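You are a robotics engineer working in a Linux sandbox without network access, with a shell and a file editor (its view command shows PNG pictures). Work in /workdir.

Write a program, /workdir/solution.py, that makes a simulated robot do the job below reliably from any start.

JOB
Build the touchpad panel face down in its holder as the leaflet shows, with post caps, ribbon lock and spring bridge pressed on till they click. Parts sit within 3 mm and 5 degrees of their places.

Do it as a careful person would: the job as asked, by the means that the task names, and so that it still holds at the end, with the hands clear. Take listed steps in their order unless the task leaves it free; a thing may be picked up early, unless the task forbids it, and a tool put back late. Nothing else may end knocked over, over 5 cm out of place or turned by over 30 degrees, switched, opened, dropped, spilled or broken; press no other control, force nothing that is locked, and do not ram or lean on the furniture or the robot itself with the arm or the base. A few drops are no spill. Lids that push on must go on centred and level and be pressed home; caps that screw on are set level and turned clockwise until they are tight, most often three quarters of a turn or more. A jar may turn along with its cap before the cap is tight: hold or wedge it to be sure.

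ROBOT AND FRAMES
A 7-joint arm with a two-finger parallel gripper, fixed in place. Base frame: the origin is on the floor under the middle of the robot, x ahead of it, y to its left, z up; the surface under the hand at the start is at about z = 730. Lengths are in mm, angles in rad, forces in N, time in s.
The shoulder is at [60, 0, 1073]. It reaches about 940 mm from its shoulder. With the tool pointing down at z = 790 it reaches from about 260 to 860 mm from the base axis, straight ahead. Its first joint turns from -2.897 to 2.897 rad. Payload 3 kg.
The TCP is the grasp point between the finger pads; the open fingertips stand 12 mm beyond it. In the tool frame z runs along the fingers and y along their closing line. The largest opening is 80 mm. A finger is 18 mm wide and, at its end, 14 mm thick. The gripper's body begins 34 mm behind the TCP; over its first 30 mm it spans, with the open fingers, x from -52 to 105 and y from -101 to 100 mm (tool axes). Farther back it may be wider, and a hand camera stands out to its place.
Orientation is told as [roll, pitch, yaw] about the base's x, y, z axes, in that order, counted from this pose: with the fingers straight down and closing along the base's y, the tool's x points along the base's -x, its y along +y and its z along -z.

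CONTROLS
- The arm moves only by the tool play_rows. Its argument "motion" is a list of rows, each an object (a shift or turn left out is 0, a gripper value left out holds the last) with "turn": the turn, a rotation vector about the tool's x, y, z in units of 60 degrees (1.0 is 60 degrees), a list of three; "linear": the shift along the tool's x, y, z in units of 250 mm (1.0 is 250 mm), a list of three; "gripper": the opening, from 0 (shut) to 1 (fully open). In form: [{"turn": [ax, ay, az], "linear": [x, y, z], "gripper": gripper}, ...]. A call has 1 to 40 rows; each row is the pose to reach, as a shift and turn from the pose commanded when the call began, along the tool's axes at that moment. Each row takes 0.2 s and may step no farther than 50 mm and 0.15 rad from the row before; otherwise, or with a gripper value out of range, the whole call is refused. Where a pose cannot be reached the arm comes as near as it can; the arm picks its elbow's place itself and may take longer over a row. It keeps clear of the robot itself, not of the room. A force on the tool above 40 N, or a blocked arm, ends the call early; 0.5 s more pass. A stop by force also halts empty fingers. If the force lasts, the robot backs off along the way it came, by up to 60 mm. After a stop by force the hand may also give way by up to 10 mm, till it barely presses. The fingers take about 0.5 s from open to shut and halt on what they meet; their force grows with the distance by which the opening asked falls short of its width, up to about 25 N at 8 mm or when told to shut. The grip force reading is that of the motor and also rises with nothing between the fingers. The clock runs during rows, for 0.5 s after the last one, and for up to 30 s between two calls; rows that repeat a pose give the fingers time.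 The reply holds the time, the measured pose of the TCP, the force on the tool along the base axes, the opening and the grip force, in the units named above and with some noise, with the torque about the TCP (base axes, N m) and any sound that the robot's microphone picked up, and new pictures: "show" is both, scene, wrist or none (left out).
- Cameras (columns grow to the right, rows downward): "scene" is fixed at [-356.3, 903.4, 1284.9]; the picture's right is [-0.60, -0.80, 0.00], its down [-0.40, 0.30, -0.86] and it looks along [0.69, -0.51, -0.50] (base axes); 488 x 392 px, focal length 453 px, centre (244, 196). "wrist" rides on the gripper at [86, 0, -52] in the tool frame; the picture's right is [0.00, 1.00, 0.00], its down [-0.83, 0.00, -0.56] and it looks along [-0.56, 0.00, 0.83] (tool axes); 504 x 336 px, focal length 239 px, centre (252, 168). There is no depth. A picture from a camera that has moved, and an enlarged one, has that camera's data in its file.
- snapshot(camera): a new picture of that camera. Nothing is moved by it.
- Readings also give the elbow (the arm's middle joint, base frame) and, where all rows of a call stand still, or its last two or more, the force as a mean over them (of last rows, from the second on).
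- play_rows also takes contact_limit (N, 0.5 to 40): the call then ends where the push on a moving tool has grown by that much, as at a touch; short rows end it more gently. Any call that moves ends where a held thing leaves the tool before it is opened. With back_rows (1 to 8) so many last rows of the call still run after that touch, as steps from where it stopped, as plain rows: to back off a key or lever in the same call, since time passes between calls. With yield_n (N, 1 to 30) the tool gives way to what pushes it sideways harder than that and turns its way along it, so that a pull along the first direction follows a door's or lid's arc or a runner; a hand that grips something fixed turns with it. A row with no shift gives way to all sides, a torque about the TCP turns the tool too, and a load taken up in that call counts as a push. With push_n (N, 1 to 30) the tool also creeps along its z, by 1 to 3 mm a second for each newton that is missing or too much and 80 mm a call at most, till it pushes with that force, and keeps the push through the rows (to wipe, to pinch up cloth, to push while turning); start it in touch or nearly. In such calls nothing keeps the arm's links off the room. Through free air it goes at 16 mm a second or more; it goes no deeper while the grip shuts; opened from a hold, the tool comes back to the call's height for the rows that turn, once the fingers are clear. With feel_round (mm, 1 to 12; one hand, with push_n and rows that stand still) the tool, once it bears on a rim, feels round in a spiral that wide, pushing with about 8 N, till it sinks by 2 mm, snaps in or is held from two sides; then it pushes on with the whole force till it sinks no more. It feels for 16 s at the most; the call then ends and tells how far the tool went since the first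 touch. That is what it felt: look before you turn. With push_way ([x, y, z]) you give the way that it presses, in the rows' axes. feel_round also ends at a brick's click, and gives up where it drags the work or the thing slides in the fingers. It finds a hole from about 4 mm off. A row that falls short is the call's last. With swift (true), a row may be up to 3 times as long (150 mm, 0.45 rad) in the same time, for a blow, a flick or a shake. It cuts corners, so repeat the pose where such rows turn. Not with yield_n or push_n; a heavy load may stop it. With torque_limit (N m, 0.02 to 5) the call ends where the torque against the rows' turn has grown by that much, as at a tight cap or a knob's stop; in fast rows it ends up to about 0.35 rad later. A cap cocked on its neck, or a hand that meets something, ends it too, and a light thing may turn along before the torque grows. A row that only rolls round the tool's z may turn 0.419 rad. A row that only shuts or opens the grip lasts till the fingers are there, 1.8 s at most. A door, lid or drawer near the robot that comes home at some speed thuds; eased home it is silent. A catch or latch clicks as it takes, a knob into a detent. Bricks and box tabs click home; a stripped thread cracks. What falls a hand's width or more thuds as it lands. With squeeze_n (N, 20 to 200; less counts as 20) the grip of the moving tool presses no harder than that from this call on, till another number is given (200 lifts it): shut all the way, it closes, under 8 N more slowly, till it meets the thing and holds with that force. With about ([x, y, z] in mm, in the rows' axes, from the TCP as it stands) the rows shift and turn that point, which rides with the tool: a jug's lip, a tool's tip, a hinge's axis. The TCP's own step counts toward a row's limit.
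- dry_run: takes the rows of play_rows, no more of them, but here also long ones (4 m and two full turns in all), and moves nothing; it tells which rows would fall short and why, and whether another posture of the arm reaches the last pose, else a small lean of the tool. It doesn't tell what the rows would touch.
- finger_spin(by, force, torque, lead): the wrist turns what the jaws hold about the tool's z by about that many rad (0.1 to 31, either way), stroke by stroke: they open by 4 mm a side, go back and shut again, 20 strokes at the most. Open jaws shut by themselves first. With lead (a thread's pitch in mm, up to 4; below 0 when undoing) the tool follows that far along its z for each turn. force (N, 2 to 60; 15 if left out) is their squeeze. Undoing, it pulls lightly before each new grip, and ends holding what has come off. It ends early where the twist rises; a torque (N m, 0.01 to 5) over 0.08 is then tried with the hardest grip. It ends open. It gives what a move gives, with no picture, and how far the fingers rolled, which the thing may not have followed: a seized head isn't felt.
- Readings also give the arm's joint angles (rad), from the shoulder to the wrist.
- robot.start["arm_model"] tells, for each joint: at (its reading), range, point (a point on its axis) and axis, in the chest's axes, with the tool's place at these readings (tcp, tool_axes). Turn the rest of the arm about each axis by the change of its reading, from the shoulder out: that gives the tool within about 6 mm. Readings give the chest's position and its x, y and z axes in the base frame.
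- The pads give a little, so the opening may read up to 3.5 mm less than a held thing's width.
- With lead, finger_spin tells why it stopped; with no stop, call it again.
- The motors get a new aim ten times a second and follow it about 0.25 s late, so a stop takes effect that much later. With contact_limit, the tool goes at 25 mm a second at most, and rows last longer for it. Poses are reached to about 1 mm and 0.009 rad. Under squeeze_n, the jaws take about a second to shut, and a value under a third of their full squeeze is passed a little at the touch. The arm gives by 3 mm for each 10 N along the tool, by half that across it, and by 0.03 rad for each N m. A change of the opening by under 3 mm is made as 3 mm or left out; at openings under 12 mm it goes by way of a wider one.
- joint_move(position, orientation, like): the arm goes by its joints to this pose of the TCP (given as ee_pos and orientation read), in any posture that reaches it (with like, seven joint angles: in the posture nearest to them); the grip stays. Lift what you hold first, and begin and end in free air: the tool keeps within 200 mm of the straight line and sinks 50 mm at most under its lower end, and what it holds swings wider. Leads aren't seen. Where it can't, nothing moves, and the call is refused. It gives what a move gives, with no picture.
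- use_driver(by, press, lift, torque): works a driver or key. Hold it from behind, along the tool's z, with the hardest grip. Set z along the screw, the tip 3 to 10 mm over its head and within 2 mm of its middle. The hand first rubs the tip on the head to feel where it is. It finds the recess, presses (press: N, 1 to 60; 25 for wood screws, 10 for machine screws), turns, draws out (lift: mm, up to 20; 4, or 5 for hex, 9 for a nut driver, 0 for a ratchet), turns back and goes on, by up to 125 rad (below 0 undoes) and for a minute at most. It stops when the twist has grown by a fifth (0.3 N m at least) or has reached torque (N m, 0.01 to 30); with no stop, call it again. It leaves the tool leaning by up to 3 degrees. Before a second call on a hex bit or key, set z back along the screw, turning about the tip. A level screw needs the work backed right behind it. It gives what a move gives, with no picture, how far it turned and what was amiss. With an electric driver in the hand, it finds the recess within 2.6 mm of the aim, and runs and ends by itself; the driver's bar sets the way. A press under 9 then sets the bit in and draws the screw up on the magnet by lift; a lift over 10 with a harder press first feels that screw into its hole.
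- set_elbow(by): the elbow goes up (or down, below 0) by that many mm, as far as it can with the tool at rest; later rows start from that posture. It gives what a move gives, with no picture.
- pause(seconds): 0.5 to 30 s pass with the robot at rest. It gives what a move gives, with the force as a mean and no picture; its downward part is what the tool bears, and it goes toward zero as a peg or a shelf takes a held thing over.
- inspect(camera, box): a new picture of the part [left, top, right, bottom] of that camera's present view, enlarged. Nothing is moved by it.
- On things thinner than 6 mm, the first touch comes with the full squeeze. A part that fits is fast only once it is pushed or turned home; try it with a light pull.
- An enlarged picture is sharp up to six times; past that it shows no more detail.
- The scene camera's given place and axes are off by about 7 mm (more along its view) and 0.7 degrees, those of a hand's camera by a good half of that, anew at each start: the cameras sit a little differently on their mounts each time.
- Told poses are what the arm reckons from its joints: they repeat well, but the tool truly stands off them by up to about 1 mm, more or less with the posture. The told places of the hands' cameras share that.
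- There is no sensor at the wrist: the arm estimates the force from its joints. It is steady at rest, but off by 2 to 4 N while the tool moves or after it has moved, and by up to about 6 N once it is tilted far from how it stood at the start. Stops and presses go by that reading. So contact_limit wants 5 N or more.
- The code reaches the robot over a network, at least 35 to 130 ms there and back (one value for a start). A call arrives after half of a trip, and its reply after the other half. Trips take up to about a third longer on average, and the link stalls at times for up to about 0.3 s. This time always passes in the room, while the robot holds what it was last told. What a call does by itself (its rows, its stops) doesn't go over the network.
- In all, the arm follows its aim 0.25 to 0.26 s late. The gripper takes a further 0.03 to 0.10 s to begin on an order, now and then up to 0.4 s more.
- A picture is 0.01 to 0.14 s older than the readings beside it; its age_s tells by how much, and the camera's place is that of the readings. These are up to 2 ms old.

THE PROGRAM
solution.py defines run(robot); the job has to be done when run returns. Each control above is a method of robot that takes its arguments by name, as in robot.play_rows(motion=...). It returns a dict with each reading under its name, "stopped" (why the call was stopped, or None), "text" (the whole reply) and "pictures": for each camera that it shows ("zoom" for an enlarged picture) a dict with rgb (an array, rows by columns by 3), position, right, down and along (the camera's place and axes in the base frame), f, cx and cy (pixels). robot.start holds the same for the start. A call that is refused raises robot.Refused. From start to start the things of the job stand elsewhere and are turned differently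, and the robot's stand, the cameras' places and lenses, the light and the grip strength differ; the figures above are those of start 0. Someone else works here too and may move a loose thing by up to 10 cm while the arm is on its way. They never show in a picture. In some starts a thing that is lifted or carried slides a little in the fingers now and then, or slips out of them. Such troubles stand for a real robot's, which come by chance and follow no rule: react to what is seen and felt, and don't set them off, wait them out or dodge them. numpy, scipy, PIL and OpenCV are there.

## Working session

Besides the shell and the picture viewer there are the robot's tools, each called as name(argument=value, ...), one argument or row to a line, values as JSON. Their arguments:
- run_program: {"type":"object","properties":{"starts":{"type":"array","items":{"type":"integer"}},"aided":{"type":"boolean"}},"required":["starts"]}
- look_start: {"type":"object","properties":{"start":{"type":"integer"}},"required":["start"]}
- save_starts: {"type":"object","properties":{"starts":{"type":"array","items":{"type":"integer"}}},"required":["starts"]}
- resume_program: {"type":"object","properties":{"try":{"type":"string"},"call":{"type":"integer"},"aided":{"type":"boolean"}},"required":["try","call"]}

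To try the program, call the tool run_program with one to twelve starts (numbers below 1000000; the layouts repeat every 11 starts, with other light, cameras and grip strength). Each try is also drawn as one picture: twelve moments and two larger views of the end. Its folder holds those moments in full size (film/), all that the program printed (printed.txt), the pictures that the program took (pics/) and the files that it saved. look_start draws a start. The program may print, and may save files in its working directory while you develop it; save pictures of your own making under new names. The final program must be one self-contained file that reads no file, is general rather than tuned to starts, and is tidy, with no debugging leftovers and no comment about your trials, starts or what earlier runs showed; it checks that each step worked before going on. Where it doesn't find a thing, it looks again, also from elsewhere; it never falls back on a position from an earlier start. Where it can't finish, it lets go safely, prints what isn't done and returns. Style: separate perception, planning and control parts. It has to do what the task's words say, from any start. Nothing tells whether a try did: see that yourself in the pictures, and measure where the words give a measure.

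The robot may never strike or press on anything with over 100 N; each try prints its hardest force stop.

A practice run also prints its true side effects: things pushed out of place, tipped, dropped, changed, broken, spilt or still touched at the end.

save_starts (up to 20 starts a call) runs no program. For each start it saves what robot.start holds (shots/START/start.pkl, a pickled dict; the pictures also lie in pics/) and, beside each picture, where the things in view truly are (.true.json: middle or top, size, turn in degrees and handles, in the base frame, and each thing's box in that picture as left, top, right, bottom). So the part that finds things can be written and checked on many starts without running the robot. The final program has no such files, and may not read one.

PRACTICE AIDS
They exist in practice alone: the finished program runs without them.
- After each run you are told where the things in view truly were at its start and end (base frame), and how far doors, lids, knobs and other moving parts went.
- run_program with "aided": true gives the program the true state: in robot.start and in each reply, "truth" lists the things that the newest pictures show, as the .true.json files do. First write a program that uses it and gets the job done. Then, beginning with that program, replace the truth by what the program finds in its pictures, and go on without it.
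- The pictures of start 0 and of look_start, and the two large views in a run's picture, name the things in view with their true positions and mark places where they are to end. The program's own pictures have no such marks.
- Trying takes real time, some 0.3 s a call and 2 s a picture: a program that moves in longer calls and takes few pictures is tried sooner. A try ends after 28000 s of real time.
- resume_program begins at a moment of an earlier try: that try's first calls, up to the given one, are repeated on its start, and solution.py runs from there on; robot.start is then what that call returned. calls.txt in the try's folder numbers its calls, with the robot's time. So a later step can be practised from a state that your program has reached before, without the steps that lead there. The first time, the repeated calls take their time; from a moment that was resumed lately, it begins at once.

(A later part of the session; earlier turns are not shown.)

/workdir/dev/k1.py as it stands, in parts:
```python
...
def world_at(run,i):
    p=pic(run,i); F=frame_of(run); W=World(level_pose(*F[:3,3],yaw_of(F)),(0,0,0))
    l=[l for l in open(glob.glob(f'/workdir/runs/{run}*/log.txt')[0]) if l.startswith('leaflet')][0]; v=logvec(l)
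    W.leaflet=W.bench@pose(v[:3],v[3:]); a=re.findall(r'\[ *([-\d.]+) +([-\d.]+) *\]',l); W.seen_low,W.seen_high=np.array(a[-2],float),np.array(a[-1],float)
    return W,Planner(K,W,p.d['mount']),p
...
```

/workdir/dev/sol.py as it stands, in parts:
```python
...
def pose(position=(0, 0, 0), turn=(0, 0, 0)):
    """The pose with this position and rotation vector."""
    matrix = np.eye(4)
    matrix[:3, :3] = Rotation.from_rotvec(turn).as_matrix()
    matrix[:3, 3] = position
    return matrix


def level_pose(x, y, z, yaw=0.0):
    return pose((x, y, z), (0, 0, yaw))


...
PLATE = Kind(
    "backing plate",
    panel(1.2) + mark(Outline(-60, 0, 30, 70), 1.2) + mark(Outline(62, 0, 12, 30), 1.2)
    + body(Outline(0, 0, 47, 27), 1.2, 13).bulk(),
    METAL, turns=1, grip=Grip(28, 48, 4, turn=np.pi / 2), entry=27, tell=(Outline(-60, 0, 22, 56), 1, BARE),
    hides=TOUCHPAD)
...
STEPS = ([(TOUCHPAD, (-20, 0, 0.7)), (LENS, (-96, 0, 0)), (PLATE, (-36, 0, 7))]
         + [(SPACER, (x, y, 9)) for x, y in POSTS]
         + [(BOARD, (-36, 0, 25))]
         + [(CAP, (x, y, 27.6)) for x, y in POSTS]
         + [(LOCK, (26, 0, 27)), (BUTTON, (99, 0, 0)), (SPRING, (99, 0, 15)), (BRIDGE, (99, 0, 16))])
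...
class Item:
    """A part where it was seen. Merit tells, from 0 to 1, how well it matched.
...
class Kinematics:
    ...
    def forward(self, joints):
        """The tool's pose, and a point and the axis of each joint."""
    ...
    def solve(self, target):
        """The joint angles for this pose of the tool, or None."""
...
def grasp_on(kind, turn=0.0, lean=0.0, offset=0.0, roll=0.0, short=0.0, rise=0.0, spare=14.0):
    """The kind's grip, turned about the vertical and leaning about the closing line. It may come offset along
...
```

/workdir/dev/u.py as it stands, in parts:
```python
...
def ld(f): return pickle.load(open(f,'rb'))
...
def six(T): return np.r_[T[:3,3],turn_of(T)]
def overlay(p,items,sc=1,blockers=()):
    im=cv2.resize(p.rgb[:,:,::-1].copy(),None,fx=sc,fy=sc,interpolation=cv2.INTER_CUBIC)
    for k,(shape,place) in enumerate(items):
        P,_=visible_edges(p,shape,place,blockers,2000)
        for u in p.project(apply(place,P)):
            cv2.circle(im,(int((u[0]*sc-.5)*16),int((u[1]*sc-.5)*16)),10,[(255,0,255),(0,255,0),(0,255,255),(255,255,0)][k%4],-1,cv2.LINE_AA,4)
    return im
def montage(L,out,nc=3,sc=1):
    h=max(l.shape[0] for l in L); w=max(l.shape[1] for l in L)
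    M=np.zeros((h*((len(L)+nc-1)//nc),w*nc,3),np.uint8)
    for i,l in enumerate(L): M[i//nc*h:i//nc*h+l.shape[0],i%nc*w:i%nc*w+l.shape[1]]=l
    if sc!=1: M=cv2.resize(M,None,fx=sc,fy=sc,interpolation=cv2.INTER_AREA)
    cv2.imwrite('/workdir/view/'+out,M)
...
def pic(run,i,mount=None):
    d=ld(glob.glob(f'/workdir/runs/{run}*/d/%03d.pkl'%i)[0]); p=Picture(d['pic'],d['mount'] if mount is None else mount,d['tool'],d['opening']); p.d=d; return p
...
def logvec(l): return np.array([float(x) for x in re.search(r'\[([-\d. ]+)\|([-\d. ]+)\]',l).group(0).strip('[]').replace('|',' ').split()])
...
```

```bash
cd /workdir && cat src/c_parts.py
```

```text
# ---------------------------------------------------------------------------
# The kit: what its parts look like, where they are gripped and where they go
# ---------------------------------------------------------------------------

HOLDER_HEIGHT = 6.0
POSTS = [(x, y) for x in (-121, 49) for y in (-43, 43)]

WINDOWS = together(hole(Outline(*window), 0.6, 3.6) for window in ((-96, 0, 21.3, 61.3), (-20, 0, 97.3, 61.3), (99, 0, 36.3, 66.3)))
RIM = blocks(((0, -56.75, 270, 2.5), 0, 12.6), ((0, 56.75, 270, 2.5), 0, 12.6),
             ((-133.75, 0, 2.5, 116), 0, 12.6), ((133.75, 0, 2.5, 116), 0, 12.6))
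COMPONENTS = blocks(((-58.5, 12, 21, 9), 1.2, 17.5), ((-59.5, -11, 16), 1.2, 7), ((-25, 40, 43, 15), 1.2, 14),
                    ((32.5, 0.5, 14, 23), 1.2, 4.5), ((-6.5, -42, 36, 7), 1.2, 8.7))


def post(x, y, low, high):
    outline = Outline(x, y, 5)
    return thinned(loft(outline, [(0, low), (0, high - 2.5), (1, high)]), 2) + body(outline, low, high).bulk()


def panel(top):
    """A thin sheet with a hole for each post."""
    outline = Outline(0, 0, 186, 104)
    return (body(outline, 0, top).bulk() + mark(outline, top)
            + together(thinned(mark(Outline(x, y, 6), top), 3) for x in (-85, 85) for y in (-43, 43)))


FRAME = (WINDOWS + RIM + mark(Outline(0, 0, 270.5, 116.5), 12.6, step=4)
         + together(post(x, y, 5, 34) for x, y in POSTS)
         + together(post(99, y, 14, 24.5) + body(Outline(99, y, 10), 3, 14).bulk() for y in (-46, 46)))

# The holder's base and border, and the frame's floor round the button's window.
HOLDER = blocks(((0, 0, 302, 150), -HOLDER_HEIGHT, 0), ((0, -61.5, 284, 7), 0, 6), ((0, 61.5, 284, 7), 0, 6),
                ((-138.5, 0, 7, 130), 0, 6), ((138.5, 0, 7, 130), 0, 6), ((-27, 0, 216, 116), 0, 3.6),
                ((126, 0, 18, 116), 0, 3.6), ((99, -45.5, 36, 25), 0, 3.6), ((99, 45.5, 36, 25), 0, 3.6))

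# The leaflet's sheet, in axes at the middle of its foot, and the room that it takes with its stand.
LEAFLET_WIDTH, LEAFLET_LENGTH, LEAFLET_LEAN = 420.0, 297.0, np.radians(30)
SHEET_PLACE = pose((0, 0, 4), (np.pi / 2 - LEAFLET_LEAN, 0, 0))
SHEET = body(Outline(0, LEAFLET_LENGTH / 2, LEAFLET_WIDTH, LEAFLET_LENGTH), -4, 0, step=6)
STAND = blocks(*(((0, (y + 190) / 2, 350, 190 - y), 0, 1.6 * y) for y in range(10, 150, 20)))

# Colours, as ranges of warmth, greenness and lightness against the table top.
BARE = ((-0.12, 0.10), (-0.07, 0.07), (-0.8, 0.35))
WHITE = ((0.15, 0.55), (-0.12, 0.06), (0.12, 9))
METAL = ((0.15, 0.55), (-0.12, 0.06), (-0.4, 9))
GREY = ((0.08, 0.55), (-0.12, 0.05), (-0.9, 0.40))
BLACK = ((0.10, 0.65), (-0.15, 0.12), (-9, -0.05))
AMBER = ((0.28, 9), (-0.10, 0.5), (-0.6, 9))
OCHRE = ((0.50, 1.3), (0.00, 0.25), (-0.6, 9))
RED = ((0.45, 9), (-9, -0.16), (-1.2, 0.5))
BLUE = ((-9, -0.08), (-0.3, -0.03), (-1.0, 0.6))
GREEN = ((-0.4, 0.6), (0.10, 9), (-9, 0.2))


@dataclass
class Grip:
    """The block that a part is held by. The fingers close over its width, at this turn from the
    part's x axis and at x on it, with their tips at this height."""
    width: float
    length: float
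    tips: float
    turn: float = 0.0
    x: float = 0.0


@dataclass(eq=False)
class Kind:
    """A kind of part.

    turns: in how many ways it fits its seat, 0 for a round one.
    entry: the height over its seat at which it first meets its guides.
    tell: a patch (outline, height, colour) that only one of its two ends has.
    hides: a part that no longer shows once this one is in its place.
    falls: the turns about its y axis in which it may come to lie, besides upright.
    fallen_grip: how it is gripped then, if not over its whole length.
    lie, upright: for a kind that stands for a fallen part, its pose on a level and its true kind.
    """
    name: str
    shape: Shape
    colour: tuple
    turns: int
    grip: Grip
    entry: float
    clicks: bool = False
    tell: tuple = None
    hides: "Kind" = None
    falls: tuple = ()
    fallen_grip: Grip = None
    lie: np.ndarray = field(default_factory=pose)
    upright: "Kind" = None

    @cached_property
    def corners(self):
        return apply(self.lie, np.vstack(self.shape.rims))

    @property
    def height(self):
        return self.corners[:, 2].max()

    @property
    def size(self):
        return 2 * np.abs(self.corners[:, :2]).max(0)

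    @property
    def span(self):
        return np.sqrt(self.size.prod())

    @cached_property
    def lies(self):
        """This kind upright and fallen. A fallen part is gripped along the axis that it has turned about."""
        kinds = [self]
        for turn in self.falls:
            corners = apply(pose(turn=(0, turn, 0)), self.corners)
            length, width, height = np.ptp(corners, axis=0)
            kinds.append(replace(self, lie=pose(-corners.min(0) - (length / 2, width / 2, 0), (0, turn, 0)),
                                 upright=self, falls=(), turns=1 if turn < np.pi else self.turns,
                                 grip=self.fallen_grip or Grip(width, length, max(height / 2 - 6, 2.5), np.pi / 2)))
        return kinds


ON_SIDE, UPSIDE_DOWN = np.pi / 2, np.pi

TOUCHPAD = Kind(
    "touchpad",
    body(Outline(0, 0, 106, 70), 3, 5) + body(Outline(0, 0, 96, 60), 0, 3).bulk()
    + body(Outline(46, 0, 4, 22), 5, 17).bulk() + thinned(body(Outline(46, 0, 7, 26), 17, 31, bevel=1.0), 2)
    + together(thinned(mark(Outline(x, y, 9), 5), 5) for x in (-40, -20, 0, 20) for y in (-20, 0, 20)),
    WHITE, turns=1, grip=Grip(7, 26, 16, x=46), entry=3, tell=(Outline(46, 0, 4, 20), 25, GREEN))
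LENS = Kind(
    "display lens",
    body(Outline(0, 0, 25.5, 65.3), 3.5, 13.7, crease=True, step=2) + body(Outline(0, 0, 20, 60), 0, 3.5).bulk()
    + mark(Outline(0, 0, 20, 60), 0, 2, -UP),
    AMBER, turns=2, grip=Grip(26, 66, 6.5), entry=3, falls=(ON_SIDE, UPSIDE_DOWN))
PLATE = Kind(
    "backing plate",
    panel(1.2) + mark(Outline(-60, 0, 30, 70), 1.2) + mark(Outline(62, 0, 12, 30), 1.2)
    + body(Outline(0, 0, 47, 27), 1.2, 13).bulk(),
    METAL, turns=1, grip=Grip(28, 48, 4, turn=np.pi / 2), entry=27, tell=(Outline(-60, 0, 22, 56), 1, BARE),
    hides=TOUCHPAD)
SPACER = Kind(
    "grey spacer",
    body(Outline(0, 0, 12), 0, 16, bevel=0.5, foot_bevel=0.5, crease=True)
    + mark(Outline(0, 0, 7), 16) + mark(Outline(0, 0, 7), 0, face=-UP),
    GREY, turns=0, grip=Grip(12, 12, 7), entry=25, falls=(ON_SIDE,))
BOARD = Kind(
    "circuit board",
    panel(1.2) + body(Outline(62, 0, 15.2, 32.8), 1.2, 5.2, crease=True) + COMPONENTS
    + body(Outline(0, 0, 31.4, 27), 1.2, 24) + body(Outline(0, 0, 18, 31), 1.2, 24.4).bulk(),
    OCHRE, turns=1, grip=Grip(32, 31, 10), entry=9, tell=(Outline(62, 0, 12, 29), 5.5, WHITE))
CAP = Kind(
    "post cap",
    body(Outline(0, 0, 14), 0, 12, bevel=1.5, foot_bevel=0.3, crease=True)
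    + groove(Outline(0, 0, 14), 8.5) + mark(Outline(0, 0, 5.5), 0, face=-UP),
    RED, turns=0, grip=Grip(14, 14, 2.5), entry=6.4, clicks=True, falls=(ON_SIDE, UPSIDE_DOWN))
LOCK = Kind(
    "ribbon lock",
    body(Outline(0, 0, 19.6, 37.4), 0, 13.6, crease=True, step=1.5) + mark(Outline(0, 0, 15.6, 33.4), 0, 1.5, -UP),
    BLUE, turns=2, grip=Grip(20, 38, 5), entry=4, clicks=True, falls=(ON_SIDE, UPSIDE_DOWN))
BUTTON = Kind(
    "door button",
    body(Outline(0, 0, 41.8, 71.8), 3, 5, step=2) + body(Outline(0, 0, 35, 65), 0, 3).bulk()
    + body(Outline(0, 0, 27.9, 41.6), 5, 13.7) + thinned(body(Outline(0, 0, 8), 13.7, 24.5, bevel=1.5), 2),
    WHITE, turns=2, grip=Grip(28, 42, 8), entry=3, falls=(np.radians(138),))
SPRING = Kind(
    "button spring",
    body(Outline(0, 0, 12.6), 0, 16, crease=True)
    + mark(Outline(0, 0, 10.2), 16) + mark(Outline(0, 0, 10.2), 0, face=-UP),
    GREY, turns=0, grip=Grip(13, 13, 4), entry=10, falls=(ON_SIDE,))
BRIDGE = Kind(
    "spring bridge",
    body(Outline(0, 0, 21.6, 103.8), 16, 20, bevel=0.5) + body(Outline(0, 0, 21.6, 38.8), 20, 26, bevel=0.5)
    + together(body(Outline(0, y, 21.3, 12), 0, 16) for y in (-46, 46)),
    BLACK, turns=2, grip=Grip(22, 104, 13), entry=9, clicks=True,
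    falls=(ON_SIDE,), fallen_grip=Grip(39, 81, 6, turn=np.pi / 2, x=18.3))

# The leaflet's steps: each part with its seat in the frame's axes.
STEPS = ([(TOUCHPAD, (-20, 0, 0.7)), (LENS, (-96, 0, 0)), (PLATE, (-36, 0, 7))]
         + [(SPACER, (x, y, 9)) for x, y in POSTS]
         + [(BOARD, (-36, 0, 25))]
         + [(CAP, (x, y, 27.6)) for x, y in POSTS]
         + [(LOCK, (26, 0, 27)), (BUTTON, (99, 0, 0)), (SPRING, (99, 0, 15)), (BRIDGE, (99, 0, 16))])


@lru_cache
def fingers(opening):
    """The two fingers in the tool's frame."""
    shape = Shape()
    for side in (-1, 1):
        shape += body(Outline(0, side * (opening / 2 + 7), 18, 14), -5.2, 11).bulk()
        for back in range(0, 30, 5):
            middle = side * (opening / 2 + 12.8 + 0.7 * back)
            shape += body(Outline(0, middle, 19, 11), -10.2 - back, -5.2 - back).bulk()
    return shape


@lru_cache
def sweep(opening):
    """Points on the face that the fingertips cover as they shut."""
    along, across = np.linspace(-9, 9, 9), np.linspace(-1, 1, opening // 2 + 15) * (opening / 2 + 14)
    return np.array(list(product(along, across, [11])))


def hand_body(mount):
    """The gripper's body with the camera, and the wrist, in the tool's frame."""
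    x, y, z = mount[:3, 3]
    return blocks(((0, 0, 46, 206), -105, -33), ((-41, 0, 24, 36), -90, -44), ((50, 0, 56, 20), -95, -60),
                  ((x, y, 42, 34), z - 30, z + 12), ((0, 0, 106), -250, -105), ((0, -62, 70, 70), -148, -105))


def finger_marks(opening):
    """The outlines of the finger pads that the wrist camera sees."""
    rows = []
    for side in (-1, 1):
        for start, end in (((9, 9.2, -4.5), (9, 9.2, 9)), ((9, 1.5, 10.2), (9, 12, 10.2)), ((-8.5, 1.5, -5), (-8.5, 6, -5))):
            start, end = ((np.array(point) + [0, opening / 2, 0]) * [1, side, 1] for point in (start, end))
            rows.append(line(start, end, -UP, -UP, True, 1.0))
    return Shape(edges=np.vstack(rows))
```

```bash
cd /workdir && grep -E "^(fetch|take)" runs/026_start77/log.txt | cut -c1-150; grep -E "^(mount|leaflet)" runs/026_start77/log.txt | head -3; sed -n 60,110p runs/026_start77/calls.txt | cut -c1-200; for r in runs/018_start55 runs/021_start66; do echo $r; awk '/STEP backing/{p=1} p' $r/log.txt | grep -E "^(fetch|take)" | head -2; done; echo; for f in runs/026_*/log.txt; do grep -B6 -E "^take" $f | grep -E "^(fetch|take)" | grep -A1 -E "fetch.*\[\(?[-0-9.]+, " | grep -v '^--' | cut -c1-130; done
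```

```text
fetch touchpad  [216.  97.   0.]
take 67.9 [0.5 0.2 -0.2|0.000 -0.001 0.002] 6.3 34.7 None
fetch display lens  [-239.  -15.    0.]
take 92.6 [-0.2 -0.1 0.3|-0.002 0.004 0.005] 25.1 37.7 None
fetch backing plate ([0.0, 0.3, 12.0, 0.06, 0.0, 0.0, 12.0], 2.7) [-363.  170.    0.]
take 139.8 [-1.3 -0.8 -3.8|-0.004 -0.000 -0.004] 64.0 0.2 None
fetch backing plate ([0.0, 0.3, 12.0, 0.06, 0.0, 0.0, 12.0], 2.7) [-363.  170.    0.]
take 153.5 [1.2 -0.4 -4.6|-0.004 0.000 0.001] 64.0 0.8 stopped in row 8: the force on the tool changed by as much as was asked; the commanded pose now
fetch backing plate ([0.0, 0.3, 3.0, 0.12, 0.0, 0.0, 12.0], 2.7) [-364.  170.    0.]
take 195.5 [0.1 -0.8 -4.4|-0.010 0.004 -0.001] 46.2 0.9 stopped in row 8: the force on the tool changed by as much as was asked; the commanded pose no
fetch backing plate ([0.0, 0.3, 3.0, 0.12, 0.0, 0.0, 12.0], 2.7) [-364.  171.    0.]
take 236.5 [-1.4 -0.6 -3.7|-0.007 -0.005 0.002] 45.9 0.0 None
fetch backing plate ([0.0, 0.3, 3.0, 0.12, 0.0, 0.0, 12.0], 2.7) [-364.  171.    0.]
take 278.2 [0.2 -0.7 -4.1|-0.002 0.002 0.001] 45.9 0.2 None
fetch backing plate ([0.0, 0.3, 3.0, 0.12, 0.0, 0.0, 12.0], 2.7) [-364.  171.    0.]
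take 319.3 [-1.0 -0.1 -4.0|-0.003 0.005 -0.000] 46.2 0.5 None
fetch backing plate ([3.14, -0.5, 0.0, -0.06, 0.0, 0.0, 12.0], 2.8) [-365.  172.    0.]
take 360.2 [0.5 0.6 -4.0|0.003 -0.001 -0.001] 40.3 0.8 None
fetch backing plate ([0.0, 0.3, 3.0, 0.12, 0.0, 0.0, 12.0], 2.7) [-364.  171.    0.]
take 400.7 [-0.9 -0.9 -4.8|0.001 0.000 0.002] 46.2 0.0 stopped in row 8: the force on the tool changed by as much as was asked; the commanded pose now
mount [87.8 3.1 -52.1|-0.466 -0.463 1.509] frame [420.1 434.5 735.7|0.000 0.000 -0.784] True
leaflet [74.8 203.6 0.0|0.000 0.000 -0.080] [-805.174 -249.318] [543.93  422.973]
leaflet [74.4 203.7 0.0|0.000 0.000 -0.079] [-805.86  -249.318] [543.93  424.716]
60 92.6 s play_rows
61 92.7 s snapshot
62 94.4 s play_rows
63 97.0 s joint_move
64 98.4 s play_rows
65 98.5 s snapshot
66 99.6 s play_rows
67 100.6 s play_rows
68 101.6 s play_rows
69 102.5 s play_rows
70 103.8 s play_rows
71 111.6 s play_rows
72 112.4 s play_rows
73 113.4 s play_rows
74 113.5 s snapshot
75 114.6 s play_rows
76 116.0 s play_rows
77 124.8 s play_rows
78 125.6 s play_rows
79 126.8 s play_rows
80 128.6 s play_rows
81 129.9 s play_rows
82 130.0 s snapshot
83 133.8 s joint_move
84 134.6 s play_rows
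85 134.7 s snapshot
86 137.4 s play_rows
87 139.8 s play_rows
88 140.8 s play_rows
89 144.1 s play_rows
90 145.3 s play_rows
91 146.3 s play_rows
92 147.7 s joint_move
93 148.5 s play_rows
94 148.6 s snapshot
95 151.3 s play_rows
96 153.5 s play_rows
97 154.5 s play_rows
98 157.7 s play_rows
99 158.7 s play_rows
100 159.9 s play_rows
101 162.8 s joint_move
102 163.6 s play_rows
103 163.7 s snapshot
104 165.7 s joint_move
105 166.6 s play_rows
106 166.7 s snapshot
107 168.7 s joint_move
108 169.5 s play_rows
109 169.6 s snapshot
110 172.3 s joint_move
runs/018_start55
fetch backing plate ([0.0, 0.3, 12.0, 0.06, 0.0, 0.0], 2.7) [-363.  170.    0.]
take 146.4 [-0.7 0.2 -3.9|-0.004 0.002 -0.000] 27.7 27.3 None
runs/021_start66
fetch backing plate ([0.0, 0.3, 12.0, 0.06, 0.0, 0.0], 2.7) [-363.  170.    0.]
take 156.4 [-0.1 -0.5 -3.3|-0.003 0.000 0.002] 27.8 31.5 None

fetch backing plate ([3.14, 0.2, 0.0, 0.0, 0.0, 0.0, 12.0], 1.1) [-366.  139.    0.]
take 113.0 [-0.4 0.6 -0.3|-0.001 -0.000 0.002] 27.4 42.3 None
fetch touchpad ([4.71, 0.4, 3.0, 0.0, 0.0, 0.0, 12.0], 2.7) [259. 114.   0.]
take 115.8 [0.8 0.0 0.1|0.003 0.002 -0.005] 23.5 34.2 None
fetch backing plate ([3.14, 0.4, 0.0, 0.0, 0.0, 0.0, 12.0], 1.5) [-392.  104.    0.]
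take 197.1 [-1.5 0.3 -1.5|-0.001 -0.000 0.001] 27.6 34.2 None
fetch post cap ([-0.05, 0.3, 0.0, 0.0, 0.0, 0.0, 12.0], 1.7) [186. 157.   0.]
take 463.3 [0.0 -0.4 -0.7|-0.001 0.000 -0.004] 12.9 35.3 None
fetch backing plate ([3.14, 0.4, 0.0, 0.0, 0.25, 0.0, 12.0], 3.5) [-360.   97.    0.]
take 125.7 [-0.9 -0.3 -1.0|-0.001 -0.000 0.002] 27.7 20.2 None
fetch post cap ([-1.69, -0.1, 0.0, 0.0, 0.0, 0.0, 12.0], 1.5) [-65.  91.   0.]
take 379.4 [0.2 -0.5 -0.1|0.000 0.002 -0.000] 13.4 16.5 None
fetch ribbon lock ([1.57, 0.0, 0.0, 0.0, 0.0, 0.0, 12.0], 1.9) [ 56. 107.   0.]
take 424.0 [-0.1 0.8 -0.0|0.000 0.002 -0.001] 37.0 24.7 None
fetch backing plate ([4.71, 0.3, 0.0, 0.0, 0.0, 0.0, 12.0], 2.1) [-333.   90.    0.]
take 127.7 [-0.3 -0.6 -1.1|0.001 0.005 -0.006] 47.9 30.8 None
fetch post cap ([-1.26, 0.3, 0.0, 0.0, 0.0, 0.0, 12.0], 1.2) [187. 172.   0.]
take 430.5 [0.1 0.6 -0.4|-0.001 -0.002 0.003] 12.9 20.3 None
fetch backing plate ([0.0, 0.3, 12.0, 0.06, 0.0, 0.0, 12.0], 2.7) [-363.  170.    0.]
take 139.8 [-1.3 -0.8 -3.8|-0.004 -0.000 -0.004] 64.0 0.2 None
fetch backing plate ([0.0, 0.3, 12.0, 0.06, 0.0, 0.0, 12.0], 2.7) [-363.  170.    0.]
take 153.5 [1.2 -0.4 -4.6|-0.004 0.000 0.001] 64.0 0.8 stopped in row 8: the force on the tool changed by as much as was asked; th
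fetch backing plate ([0.0, 0.3, 3.0, 0.12, 0.0, 0.0, 12.0], 2.7) [-364.  170.    0.]
take 195.5 [0.1 -0.8 -4.4|-0.010 0.004 -0.001] 46.2 0.9 stopped in row 8: the force on the tool changed by as much as was asked; t
fetch backing plate ([0.0, 0.3, 3.0, 0.12, 0.0, 0.0, 12.0], 2.7) [-364.  171.    0.]
take 236.5 [-1.4 -0.6 -3.7|-0.007 -0.005 0.002] 45.9 0.0 None
fetch backing plate ([0.0, 0.3, 3.0, 0.12, 0.0, 0.0, 12.0], 2.7) [-364.  171.    0.]
take 278.2 [0.2 -0.7 -4.1|-0.002 0.002 0.001] 45.9 0.2 None
fetch backing plate ([0.0, 0.3, 3.0, 0.12, 0.0, 0.0, 12.0], 2.7) [-364.  171.    0.]
take 319.3 [-1.0 -0.1 -4.0|-0.003 0.005 -0.000] 46.2 0.5 None
fetch backing plate ([3.14, -0.5, 0.0, -0.06, 0.0, 0.0, 12.0], 2.8) [-365.  172.    0.]
take 360.2 [0.5 0.6 -4.0|0.003 -0.001 -0.001] 40.3 0.8 None
fetch backing plate ([0.0, 0.3, 3.0, 0.12, 0.0, 0.0, 12.0], 2.7) [-364.  171.    0.]
take 400.7 [-0.9 -0.9 -4.8|0.001 0.000 0.002] 46.2 0.0 stopped in row 8: the force on the tool changed by as much as was asked; th
fetch post cap ([-1.31, 0.0, -18.0, -0.12, 0.0, 0.0, 12.0], 4.0) [ 7. 82. -0.]
take 379.3 [0.3 0.3 -0.4|0.005 0.000 -0.001] 12.5 35.4 None
fetch backing plate ([0.0, 0.3, 0.0, 0.0, 0.0, 0.0, 12.0], 1.5) [-378.   87.    0.]
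take 111.8 [-0.3 0.6 -1.5|-0.001 -0.002 -0.003] 27.6 40.8 None
```

```bash
cd /workdir/dev && cat u.py | head -80; cat k1.py; grep -n "pic" ../runs/026_start77/log.txt | sed -n 14,30p
```

```text
import sys,glob,pickle,time; sys.path.insert(0,'/workdir/dev')
src=''.join(open(f).read() for f in sorted(glob.glob('/workdir/src/*.py')))
open('/workdir/dev/sol.py','w').write(src)
import sol
sol.dbg=lambda *a:print(*a) if getattr(sol,"V",0) else None
from sol import *
np.set_printoptions(precision=3,suppress=True,linewidth=160)
from scipy.optimize import least_squares
def ld(f): return pickle.load(open(f,'rb'))
def tool_of(ee,o): return pose(ee)@pose(turn=Rotation.from_euler('xyz',o).as_rotvec())@FINGERS_DOWN
def six(T): return np.r_[T[:3,3],turn_of(T)]
def overlay(p,items,sc=1,blockers=()):
    im=cv2.resize(p.rgb[:,:,::-1].copy(),None,fx=sc,fy=sc,interpolation=cv2.INTER_CUBIC)
    for k,(shape,place) in enumerate(items):
        P,_=visible_edges(p,shape,place,blockers,2000)
        for u in p.project(apply(place,P)):
            cv2.circle(im,(int((u[0]*sc-.5)*16),int((u[1]*sc-.5)*16)),10,[(255,0,255),(0,255,0),(0,255,255),(255,255,0)][k%4],-1,cv2.LINE_AA,4)
    return im
def montage(L,out,nc=3,sc=1):
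    h=max(l.shape[0] for l in L); w=max(l.shape[1] for l in L)
    M=np.zeros((h*((len(L)+nc-1)//nc),w*nc,3),np.uint8)
    for i,l in enumerate(L): M[i//nc*h:i//nc*h+l.shape[0],i%nc*w:i%nc*w+l.shape[1]]=l
    if sc!=1: M=cv2.resize(M,None,fx=sc,fy=sc,interpolation=cv2.INTER_AREA)
    cv2.imwrite('/workdir/view/'+out,M)
def label(im,t,y=14):
    im=np.ascontiguousarray(im); cv2.putText(im,str(t),(3,y),0,0.45,(0,0,0),3); cv2.putText(im,str(t),(3,y),0,0.45,(0,255,255),1); return im
def dimfit(make,par,free,pics,poses,prior=(0.3,0.3,0.2,.002,.002,.003),blockers=None,rads=(6,4,3,2,2)):
    """make(par)->Shape (same row count!); each pic has own pose twist with prior; plus a common (x,y,yaw)."""
    par=dict(par); n=len(pics); prior=np.array(prior); x=np.r_[[par[k] for k in free],np.zeros(3+6*n)]; nf=len(free)
    def un(x):
        q=dict(par); q.update(zip(free,x[:nf])); C=level_pose(x[nf],x[nf+1],0,x[nf+2])
        return q,[poses[i]@C@pose(x[nf+3+6*i:nf+6+6*i],x[nf+6+6*i:nf+9+6*i]) for i in range(n)]
    for rad in rads:
        q,T=un(x); S=make(q); M=[]
        D=[]
        for k in free:
            q2=dict(q); q2[k]+=1e-3; S2=make(q2); D.append((S2.edges[:,:3]-S.edges[:,:3])/1e-3 if S2.edges.shape==S.edges.shape else 0*S.edges[:,:3])
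        D=np.array(D); xs=x[:nf].copy()
        for i,p in enumerate(pics):
            P,Tn=visible_edges(p,S,T[i],blockers[i] if blockers else (),3000)
            idx=np.array([np.argmin(((S.edges[:,:6]-np.r_[a,b])**2).sum(1)) for a,b in zip(P,Tn)])
            _,u,nn=edge_frames(p,T[i],P,Tn); o,f=edge_offsets(p,u,nn,rad); M.append((idx[f],(u+nn*o[:,None])[f],nn[f]))
        def res(x):
            q,T=un(x); E=S.edges[:,:3]+np.einsum('k,kni->ni',x[:nf]-xs,D)
            return np.concatenate([((p.project(apply(t,E[m[0]]))-m[1])*m[2]).sum(1) for p,t,m in zip(pics,T,M)]+[(x[nf+3:]/np.tile(prior,n))*0.5,0.1*(x[:nf]-[par[k] for k in free])])
        x=least_squares(res,x,loss='cauchy',f_scale=max(.5,rad/4),x_scale='jac',max_nfev=25).x
    q,T=un(x); print('res',np.median(abs(res(x))).round(2),{k:round(float(q[k]),2) for k in free})
    return q,T
def pic(run,i,mount=None):
    d=ld(glob.glob(f'/workdir/runs/{run}*/d/%03d.pkl'%i)[0]); p=Picture(d['pic'],d['mount'] if mount is None else mount,d['tool'],d['opening']); p.d=d; return p
def pics(run,tag='',mount=None):
    n=len(glob.glob(f'/workdir/runs/{run}*/d/*.pkl')); o=[]
    for i in range(n):
        d=ld(glob.glob(f'/workdir/runs/{run}*/d/%03d.pkl'%i)[0])
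        if tag in d['tag']: p=pic(run,i,mount); p.i=i; o.append(p)
    return o

def nominal(run):
    d=ld(glob.glob(f'/workdir/runs/{run}*/d/000.pkl')[0]); return d['mount']
def survey(s):
    S=ld(f'/workdir/runs/009_start{s}/survey.pkl'); P=[]
    for v in S['views']:
        p=Picture(v['pic'],inverse(v['tool'])@told_camera(v['pic']),v['tool'],80); P.append(p)
    return P,ld('/workdir/dev/truth.pkl')[s%11]
def tpose(t): return level_pose(*t['centre'][:2],t['foot_top_z'][0],np.radians(t['yaw']))
import re
def logvec(l): return np.array([float(x) for x in re.search(r'\[([-\d. ]+)\|([-\d. ]+)\]',l).group(0).strip('[]').replace('|',' ').split()])
def frame_of(run):
    l=[l for l in open(glob.glob(f'/workdir/runs/{run}*/log.txt')[0]) if l.startswith('mount')][0]; v=logvec(l.split('frame')[1]); return pose(v[:3],v[3:])
def calib_mount(run):
    return [p for p in pics(run,'survey')][0].d['mount']
def cal_views(run):
    m=calib_mount(run); P=pics(run,'cal',m); return P
from u import *
st=ld('../shots/0/start.pkl'); K=Kinematics(st)
def world_at(run,i):
    p=pic(run,i); F=frame_of(run); W=World(level_pose(*F[:3,3],yaw_of(F)),(0,0,0))
    l=[l for l in open(glob.glob(f'/workdir/runs/{run}*/log.txt')[0]) if l.startswith('leaflet')][0]; v=logvec(l)
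    W.leaflet=W.bench@pose(v[:3],v[3:]); a=re.findall(r'\[ *([-\d.]+) +([-\d.]+) *\]',l); W.seen_low,W.seen_high=np.array(a[-2],float),np.array(a[-1],float)
    return W,Planner(K,W,p.d['mount']),p
if __name__=='__main__':
    W,pl,p=world_at('021_start66',59)
    W.built=[Item(k,W.frame@pose(s)) for k,s in STEPS[:5]]
    kind=SPACER.lies[1]
    it=Item(kind,level_pose(209,423,W.table_z,np.radians(-15))@kind.lie)
    for yaw in (-15,75):
        it=Item(kind,level_pose(209,423,W.table_z,np.radians(yaw))@kind.lie)
        r=pl.tipping(it)
        if r is None: print('none'); continue
        g,place=r; a=it.pose@g.tool; a=shifted(a,3*UP)@pose((0,0,-45)); b=shifted(place@inverse(g.held),35*UP)
        qa,qb=K.solve(a),K.solve(b); print(six(a),six(b),qa,qb,qa-qb,sep='\n')
        for u_ in np.linspace(0,1,11):
            q=qa+u_*(qb-qa); T=K.forward(q)[0]; print(round(u_,1),T[:3,3].round(),round(pl.clearance(q,11,W.obstacles(),most=60),1))
        q=qb+[-0.05, -0.15, 0.02, 0.46, -0.03, -0.91, -0.01]; print(six(K.forward(q)[0]))
        print([ (six(v).round(1),j) for v,j in pl.route(qa,b,11,W.obstacles(),apply(g.held,kind.shape.skin))])
42:  pic 13 touchpad gripped
45:  pic 14 touchpad hand
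50:  pic 15 touchpad placed
55:  pic 16 display lens table
60:  pic 17 display lens gripped
63:  pic 18 display lens hand
69:  pic 19 display lens hand
75:  pic 20 display lens placed
80:  pic 21 backing plate table
87:  pic 22 backing plate table
93:  pic 23 survey
95:  pic 24 survey
97:  pic 25 survey
99:  pic 26 survey
101:  pic 27 survey
112:  pic 28 backing plate table
118:  pic 29 survey
```

```bash
cd /workdir/dev && cat > q1.py <<'E'
from k1 import *
W,pl,p=world_at('026_start77',21)
print([ (t['name'],t['centre'],t['foot_top_z'],t['yaw']) for t in p.d['truth'] if 'plate' in t['name']], W.table_z)
it=Item(PLATE,level_pose(283,810,W.table_z,np.radians(-48)))
for ch in ([0,.3,12,.06,0,0,12],[3.14,-.5,0,-.06,0,0,12]):
    g=grasp_on(PLATE,*ch); T=it.pose@g.tool; print(six(T),K.solve(T))
print(p.d['q'], K.forward(p.d['q'])[0][:3,3], p.d['tool'][:3,3]); print(K.limits)
P=[pic('026_start77',i) for i in (21,22)]
montage([overlay(q,[(PLATE.shape,it.pose)],2) for q in P[:1]],'a.png',1)
E
python3 q1.py; ls ../runs/026_start77; grep -n -i "short\|reach" ../runs/026_start77/*.txt | head
```

```text
[('backing plate', [283.0, 810.0, 736.0], [730.0, 743.0], -48.0)] 729.7
[274.873 800.587 744.794  -2.683   1.209   0.37 ] [ 1.272  1.408  0.     0.671  0.294  0.874 -1.19 ]
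[284.65  807.623 744.956  -1.114  -2.446  -0.353] [1.243 1.411 0.    0.701 0.571 0.8   1.741]
[ 1.239  1.044  0.012  1.094  0.297  0.826 -1.236] [290.503 775.403 839.383] [289.9 775.9 840.3]
[[-2.822  2.822]
 [-1.688  1.688]
 [-2.822  2.822]
 [ 0.6    2.997]
 [-2.822  2.822]
 [-0.536  3.084]
 [-3.608  2.037]]
calls.txt
d
film
film.png
log.txt
pics
printed.txt
solution.py
```

View /workdir/view/a.png

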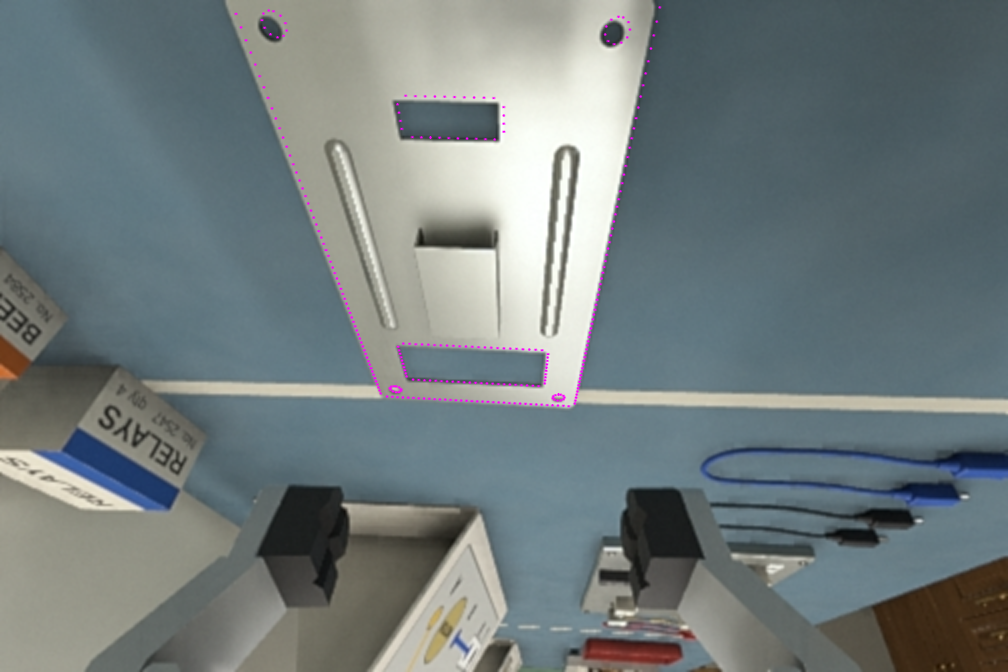

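```bash
cd /workdir/dev && cat > q2.py <<'E'
from k1 import *
import ast
kinds={k.name:k for k,_ in STEPS}
rows=[]
for d in sorted(glob.glob('/workdir/runs/026_*')+glob.glob('/workdir/runs/018_*')):
    run=d.split('/')[-1]; L=open(d+'/log.txt').read().split('\n'); last=None; name=None
    for l in L:
        if l.startswith('  pic') and 'table' in l: last=int(l.split()[1])
        if l.startswith('take') and last is not None:
            v=logvec(l); dd=ld(d+'/d/%03d.pkl'%last); T=dd['tool']; 
            for h in (100,) if ('plate' in dd['tag'] or 'board' in dd['tag']) else (65,):
                q=K.solve(T@pose((0,0,h)))
                if q is not None: rows.append((q[3],v[2],'TOUCH' if 'stopped' in l else '',dd['tag'],run))
            last=None
rows.sort()
for r in rows[:40]: print('%.2f %.1f %s %s %s'%r)
E
python3 q2.py
```

```text
0.60 -0.7  touchpad table 026_start70
0.60 -1.3  button spring table 026_start76
0.61 -1.5  backing plate table 026_start70
0.61 -4.0  backing plate table 026_start77
0.62 -4.0  backing plate table 026_start77
0.62 -4.6 TOUCH backing plate table 026_start77
0.62 -0.3  button spring table 018_start54
0.63 0.3  touchpad table 018_start48
0.63 -4.8 TOUCH backing plate table 026_start77
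0.64 -3.7  backing plate table 026_start77
0.64 -2.5  ribbon lock table 026_start72
0.64 0.6  door button table 026_start71
0.64 -3.8  backing plate table 026_start77
0.64 -4.1  backing plate table 026_start77
0.65 -4.4 TOUCH backing plate table 026_start77
0.65 -3.9  backing plate table 018_start55
0.65 -0.4  post cap table 026_start73
0.65 -1.0  backing plate table 026_start71
0.65 -0.2  door button table 018_start49
0.66 -1.0  backing plate table 018_start48
0.67 -0.4  grey spacer table 026_start73
0.67 -1.9  backing plate table 018_start49
0.67 -0.9  post cap table 018_start51
0.68 -2.7  ribbon lock table 018_start50
0.69 0.5  touchpad table 018_start48
0.70 -0.7  door button table 026_start78
0.70 -0.9  backing plate table 018_start51
0.71 -1.1  backing plate table 026_start73
0.73 0.5  backing plate table 026_start75
0.73 -0.0  post cap table 018_start48
0.74 0.5  backing plate table 018_start53
0.74 0.3  grey spacer table 026_start69
0.74 -0.7  post cap table 026_start70
0.74 -0.3  grey spacer table 018_start51
0.77 -0.3  door button table 018_start56
0.79 -1.5  backing plate table 026_start79
0.80 -1.0  backing plate table 018_start57
0.81 -0.3  grey spacer table 018_start47
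0.82 0.2  grey spacer table 018_start51
0.84 -0.4  grey spacer table 018_start48
```

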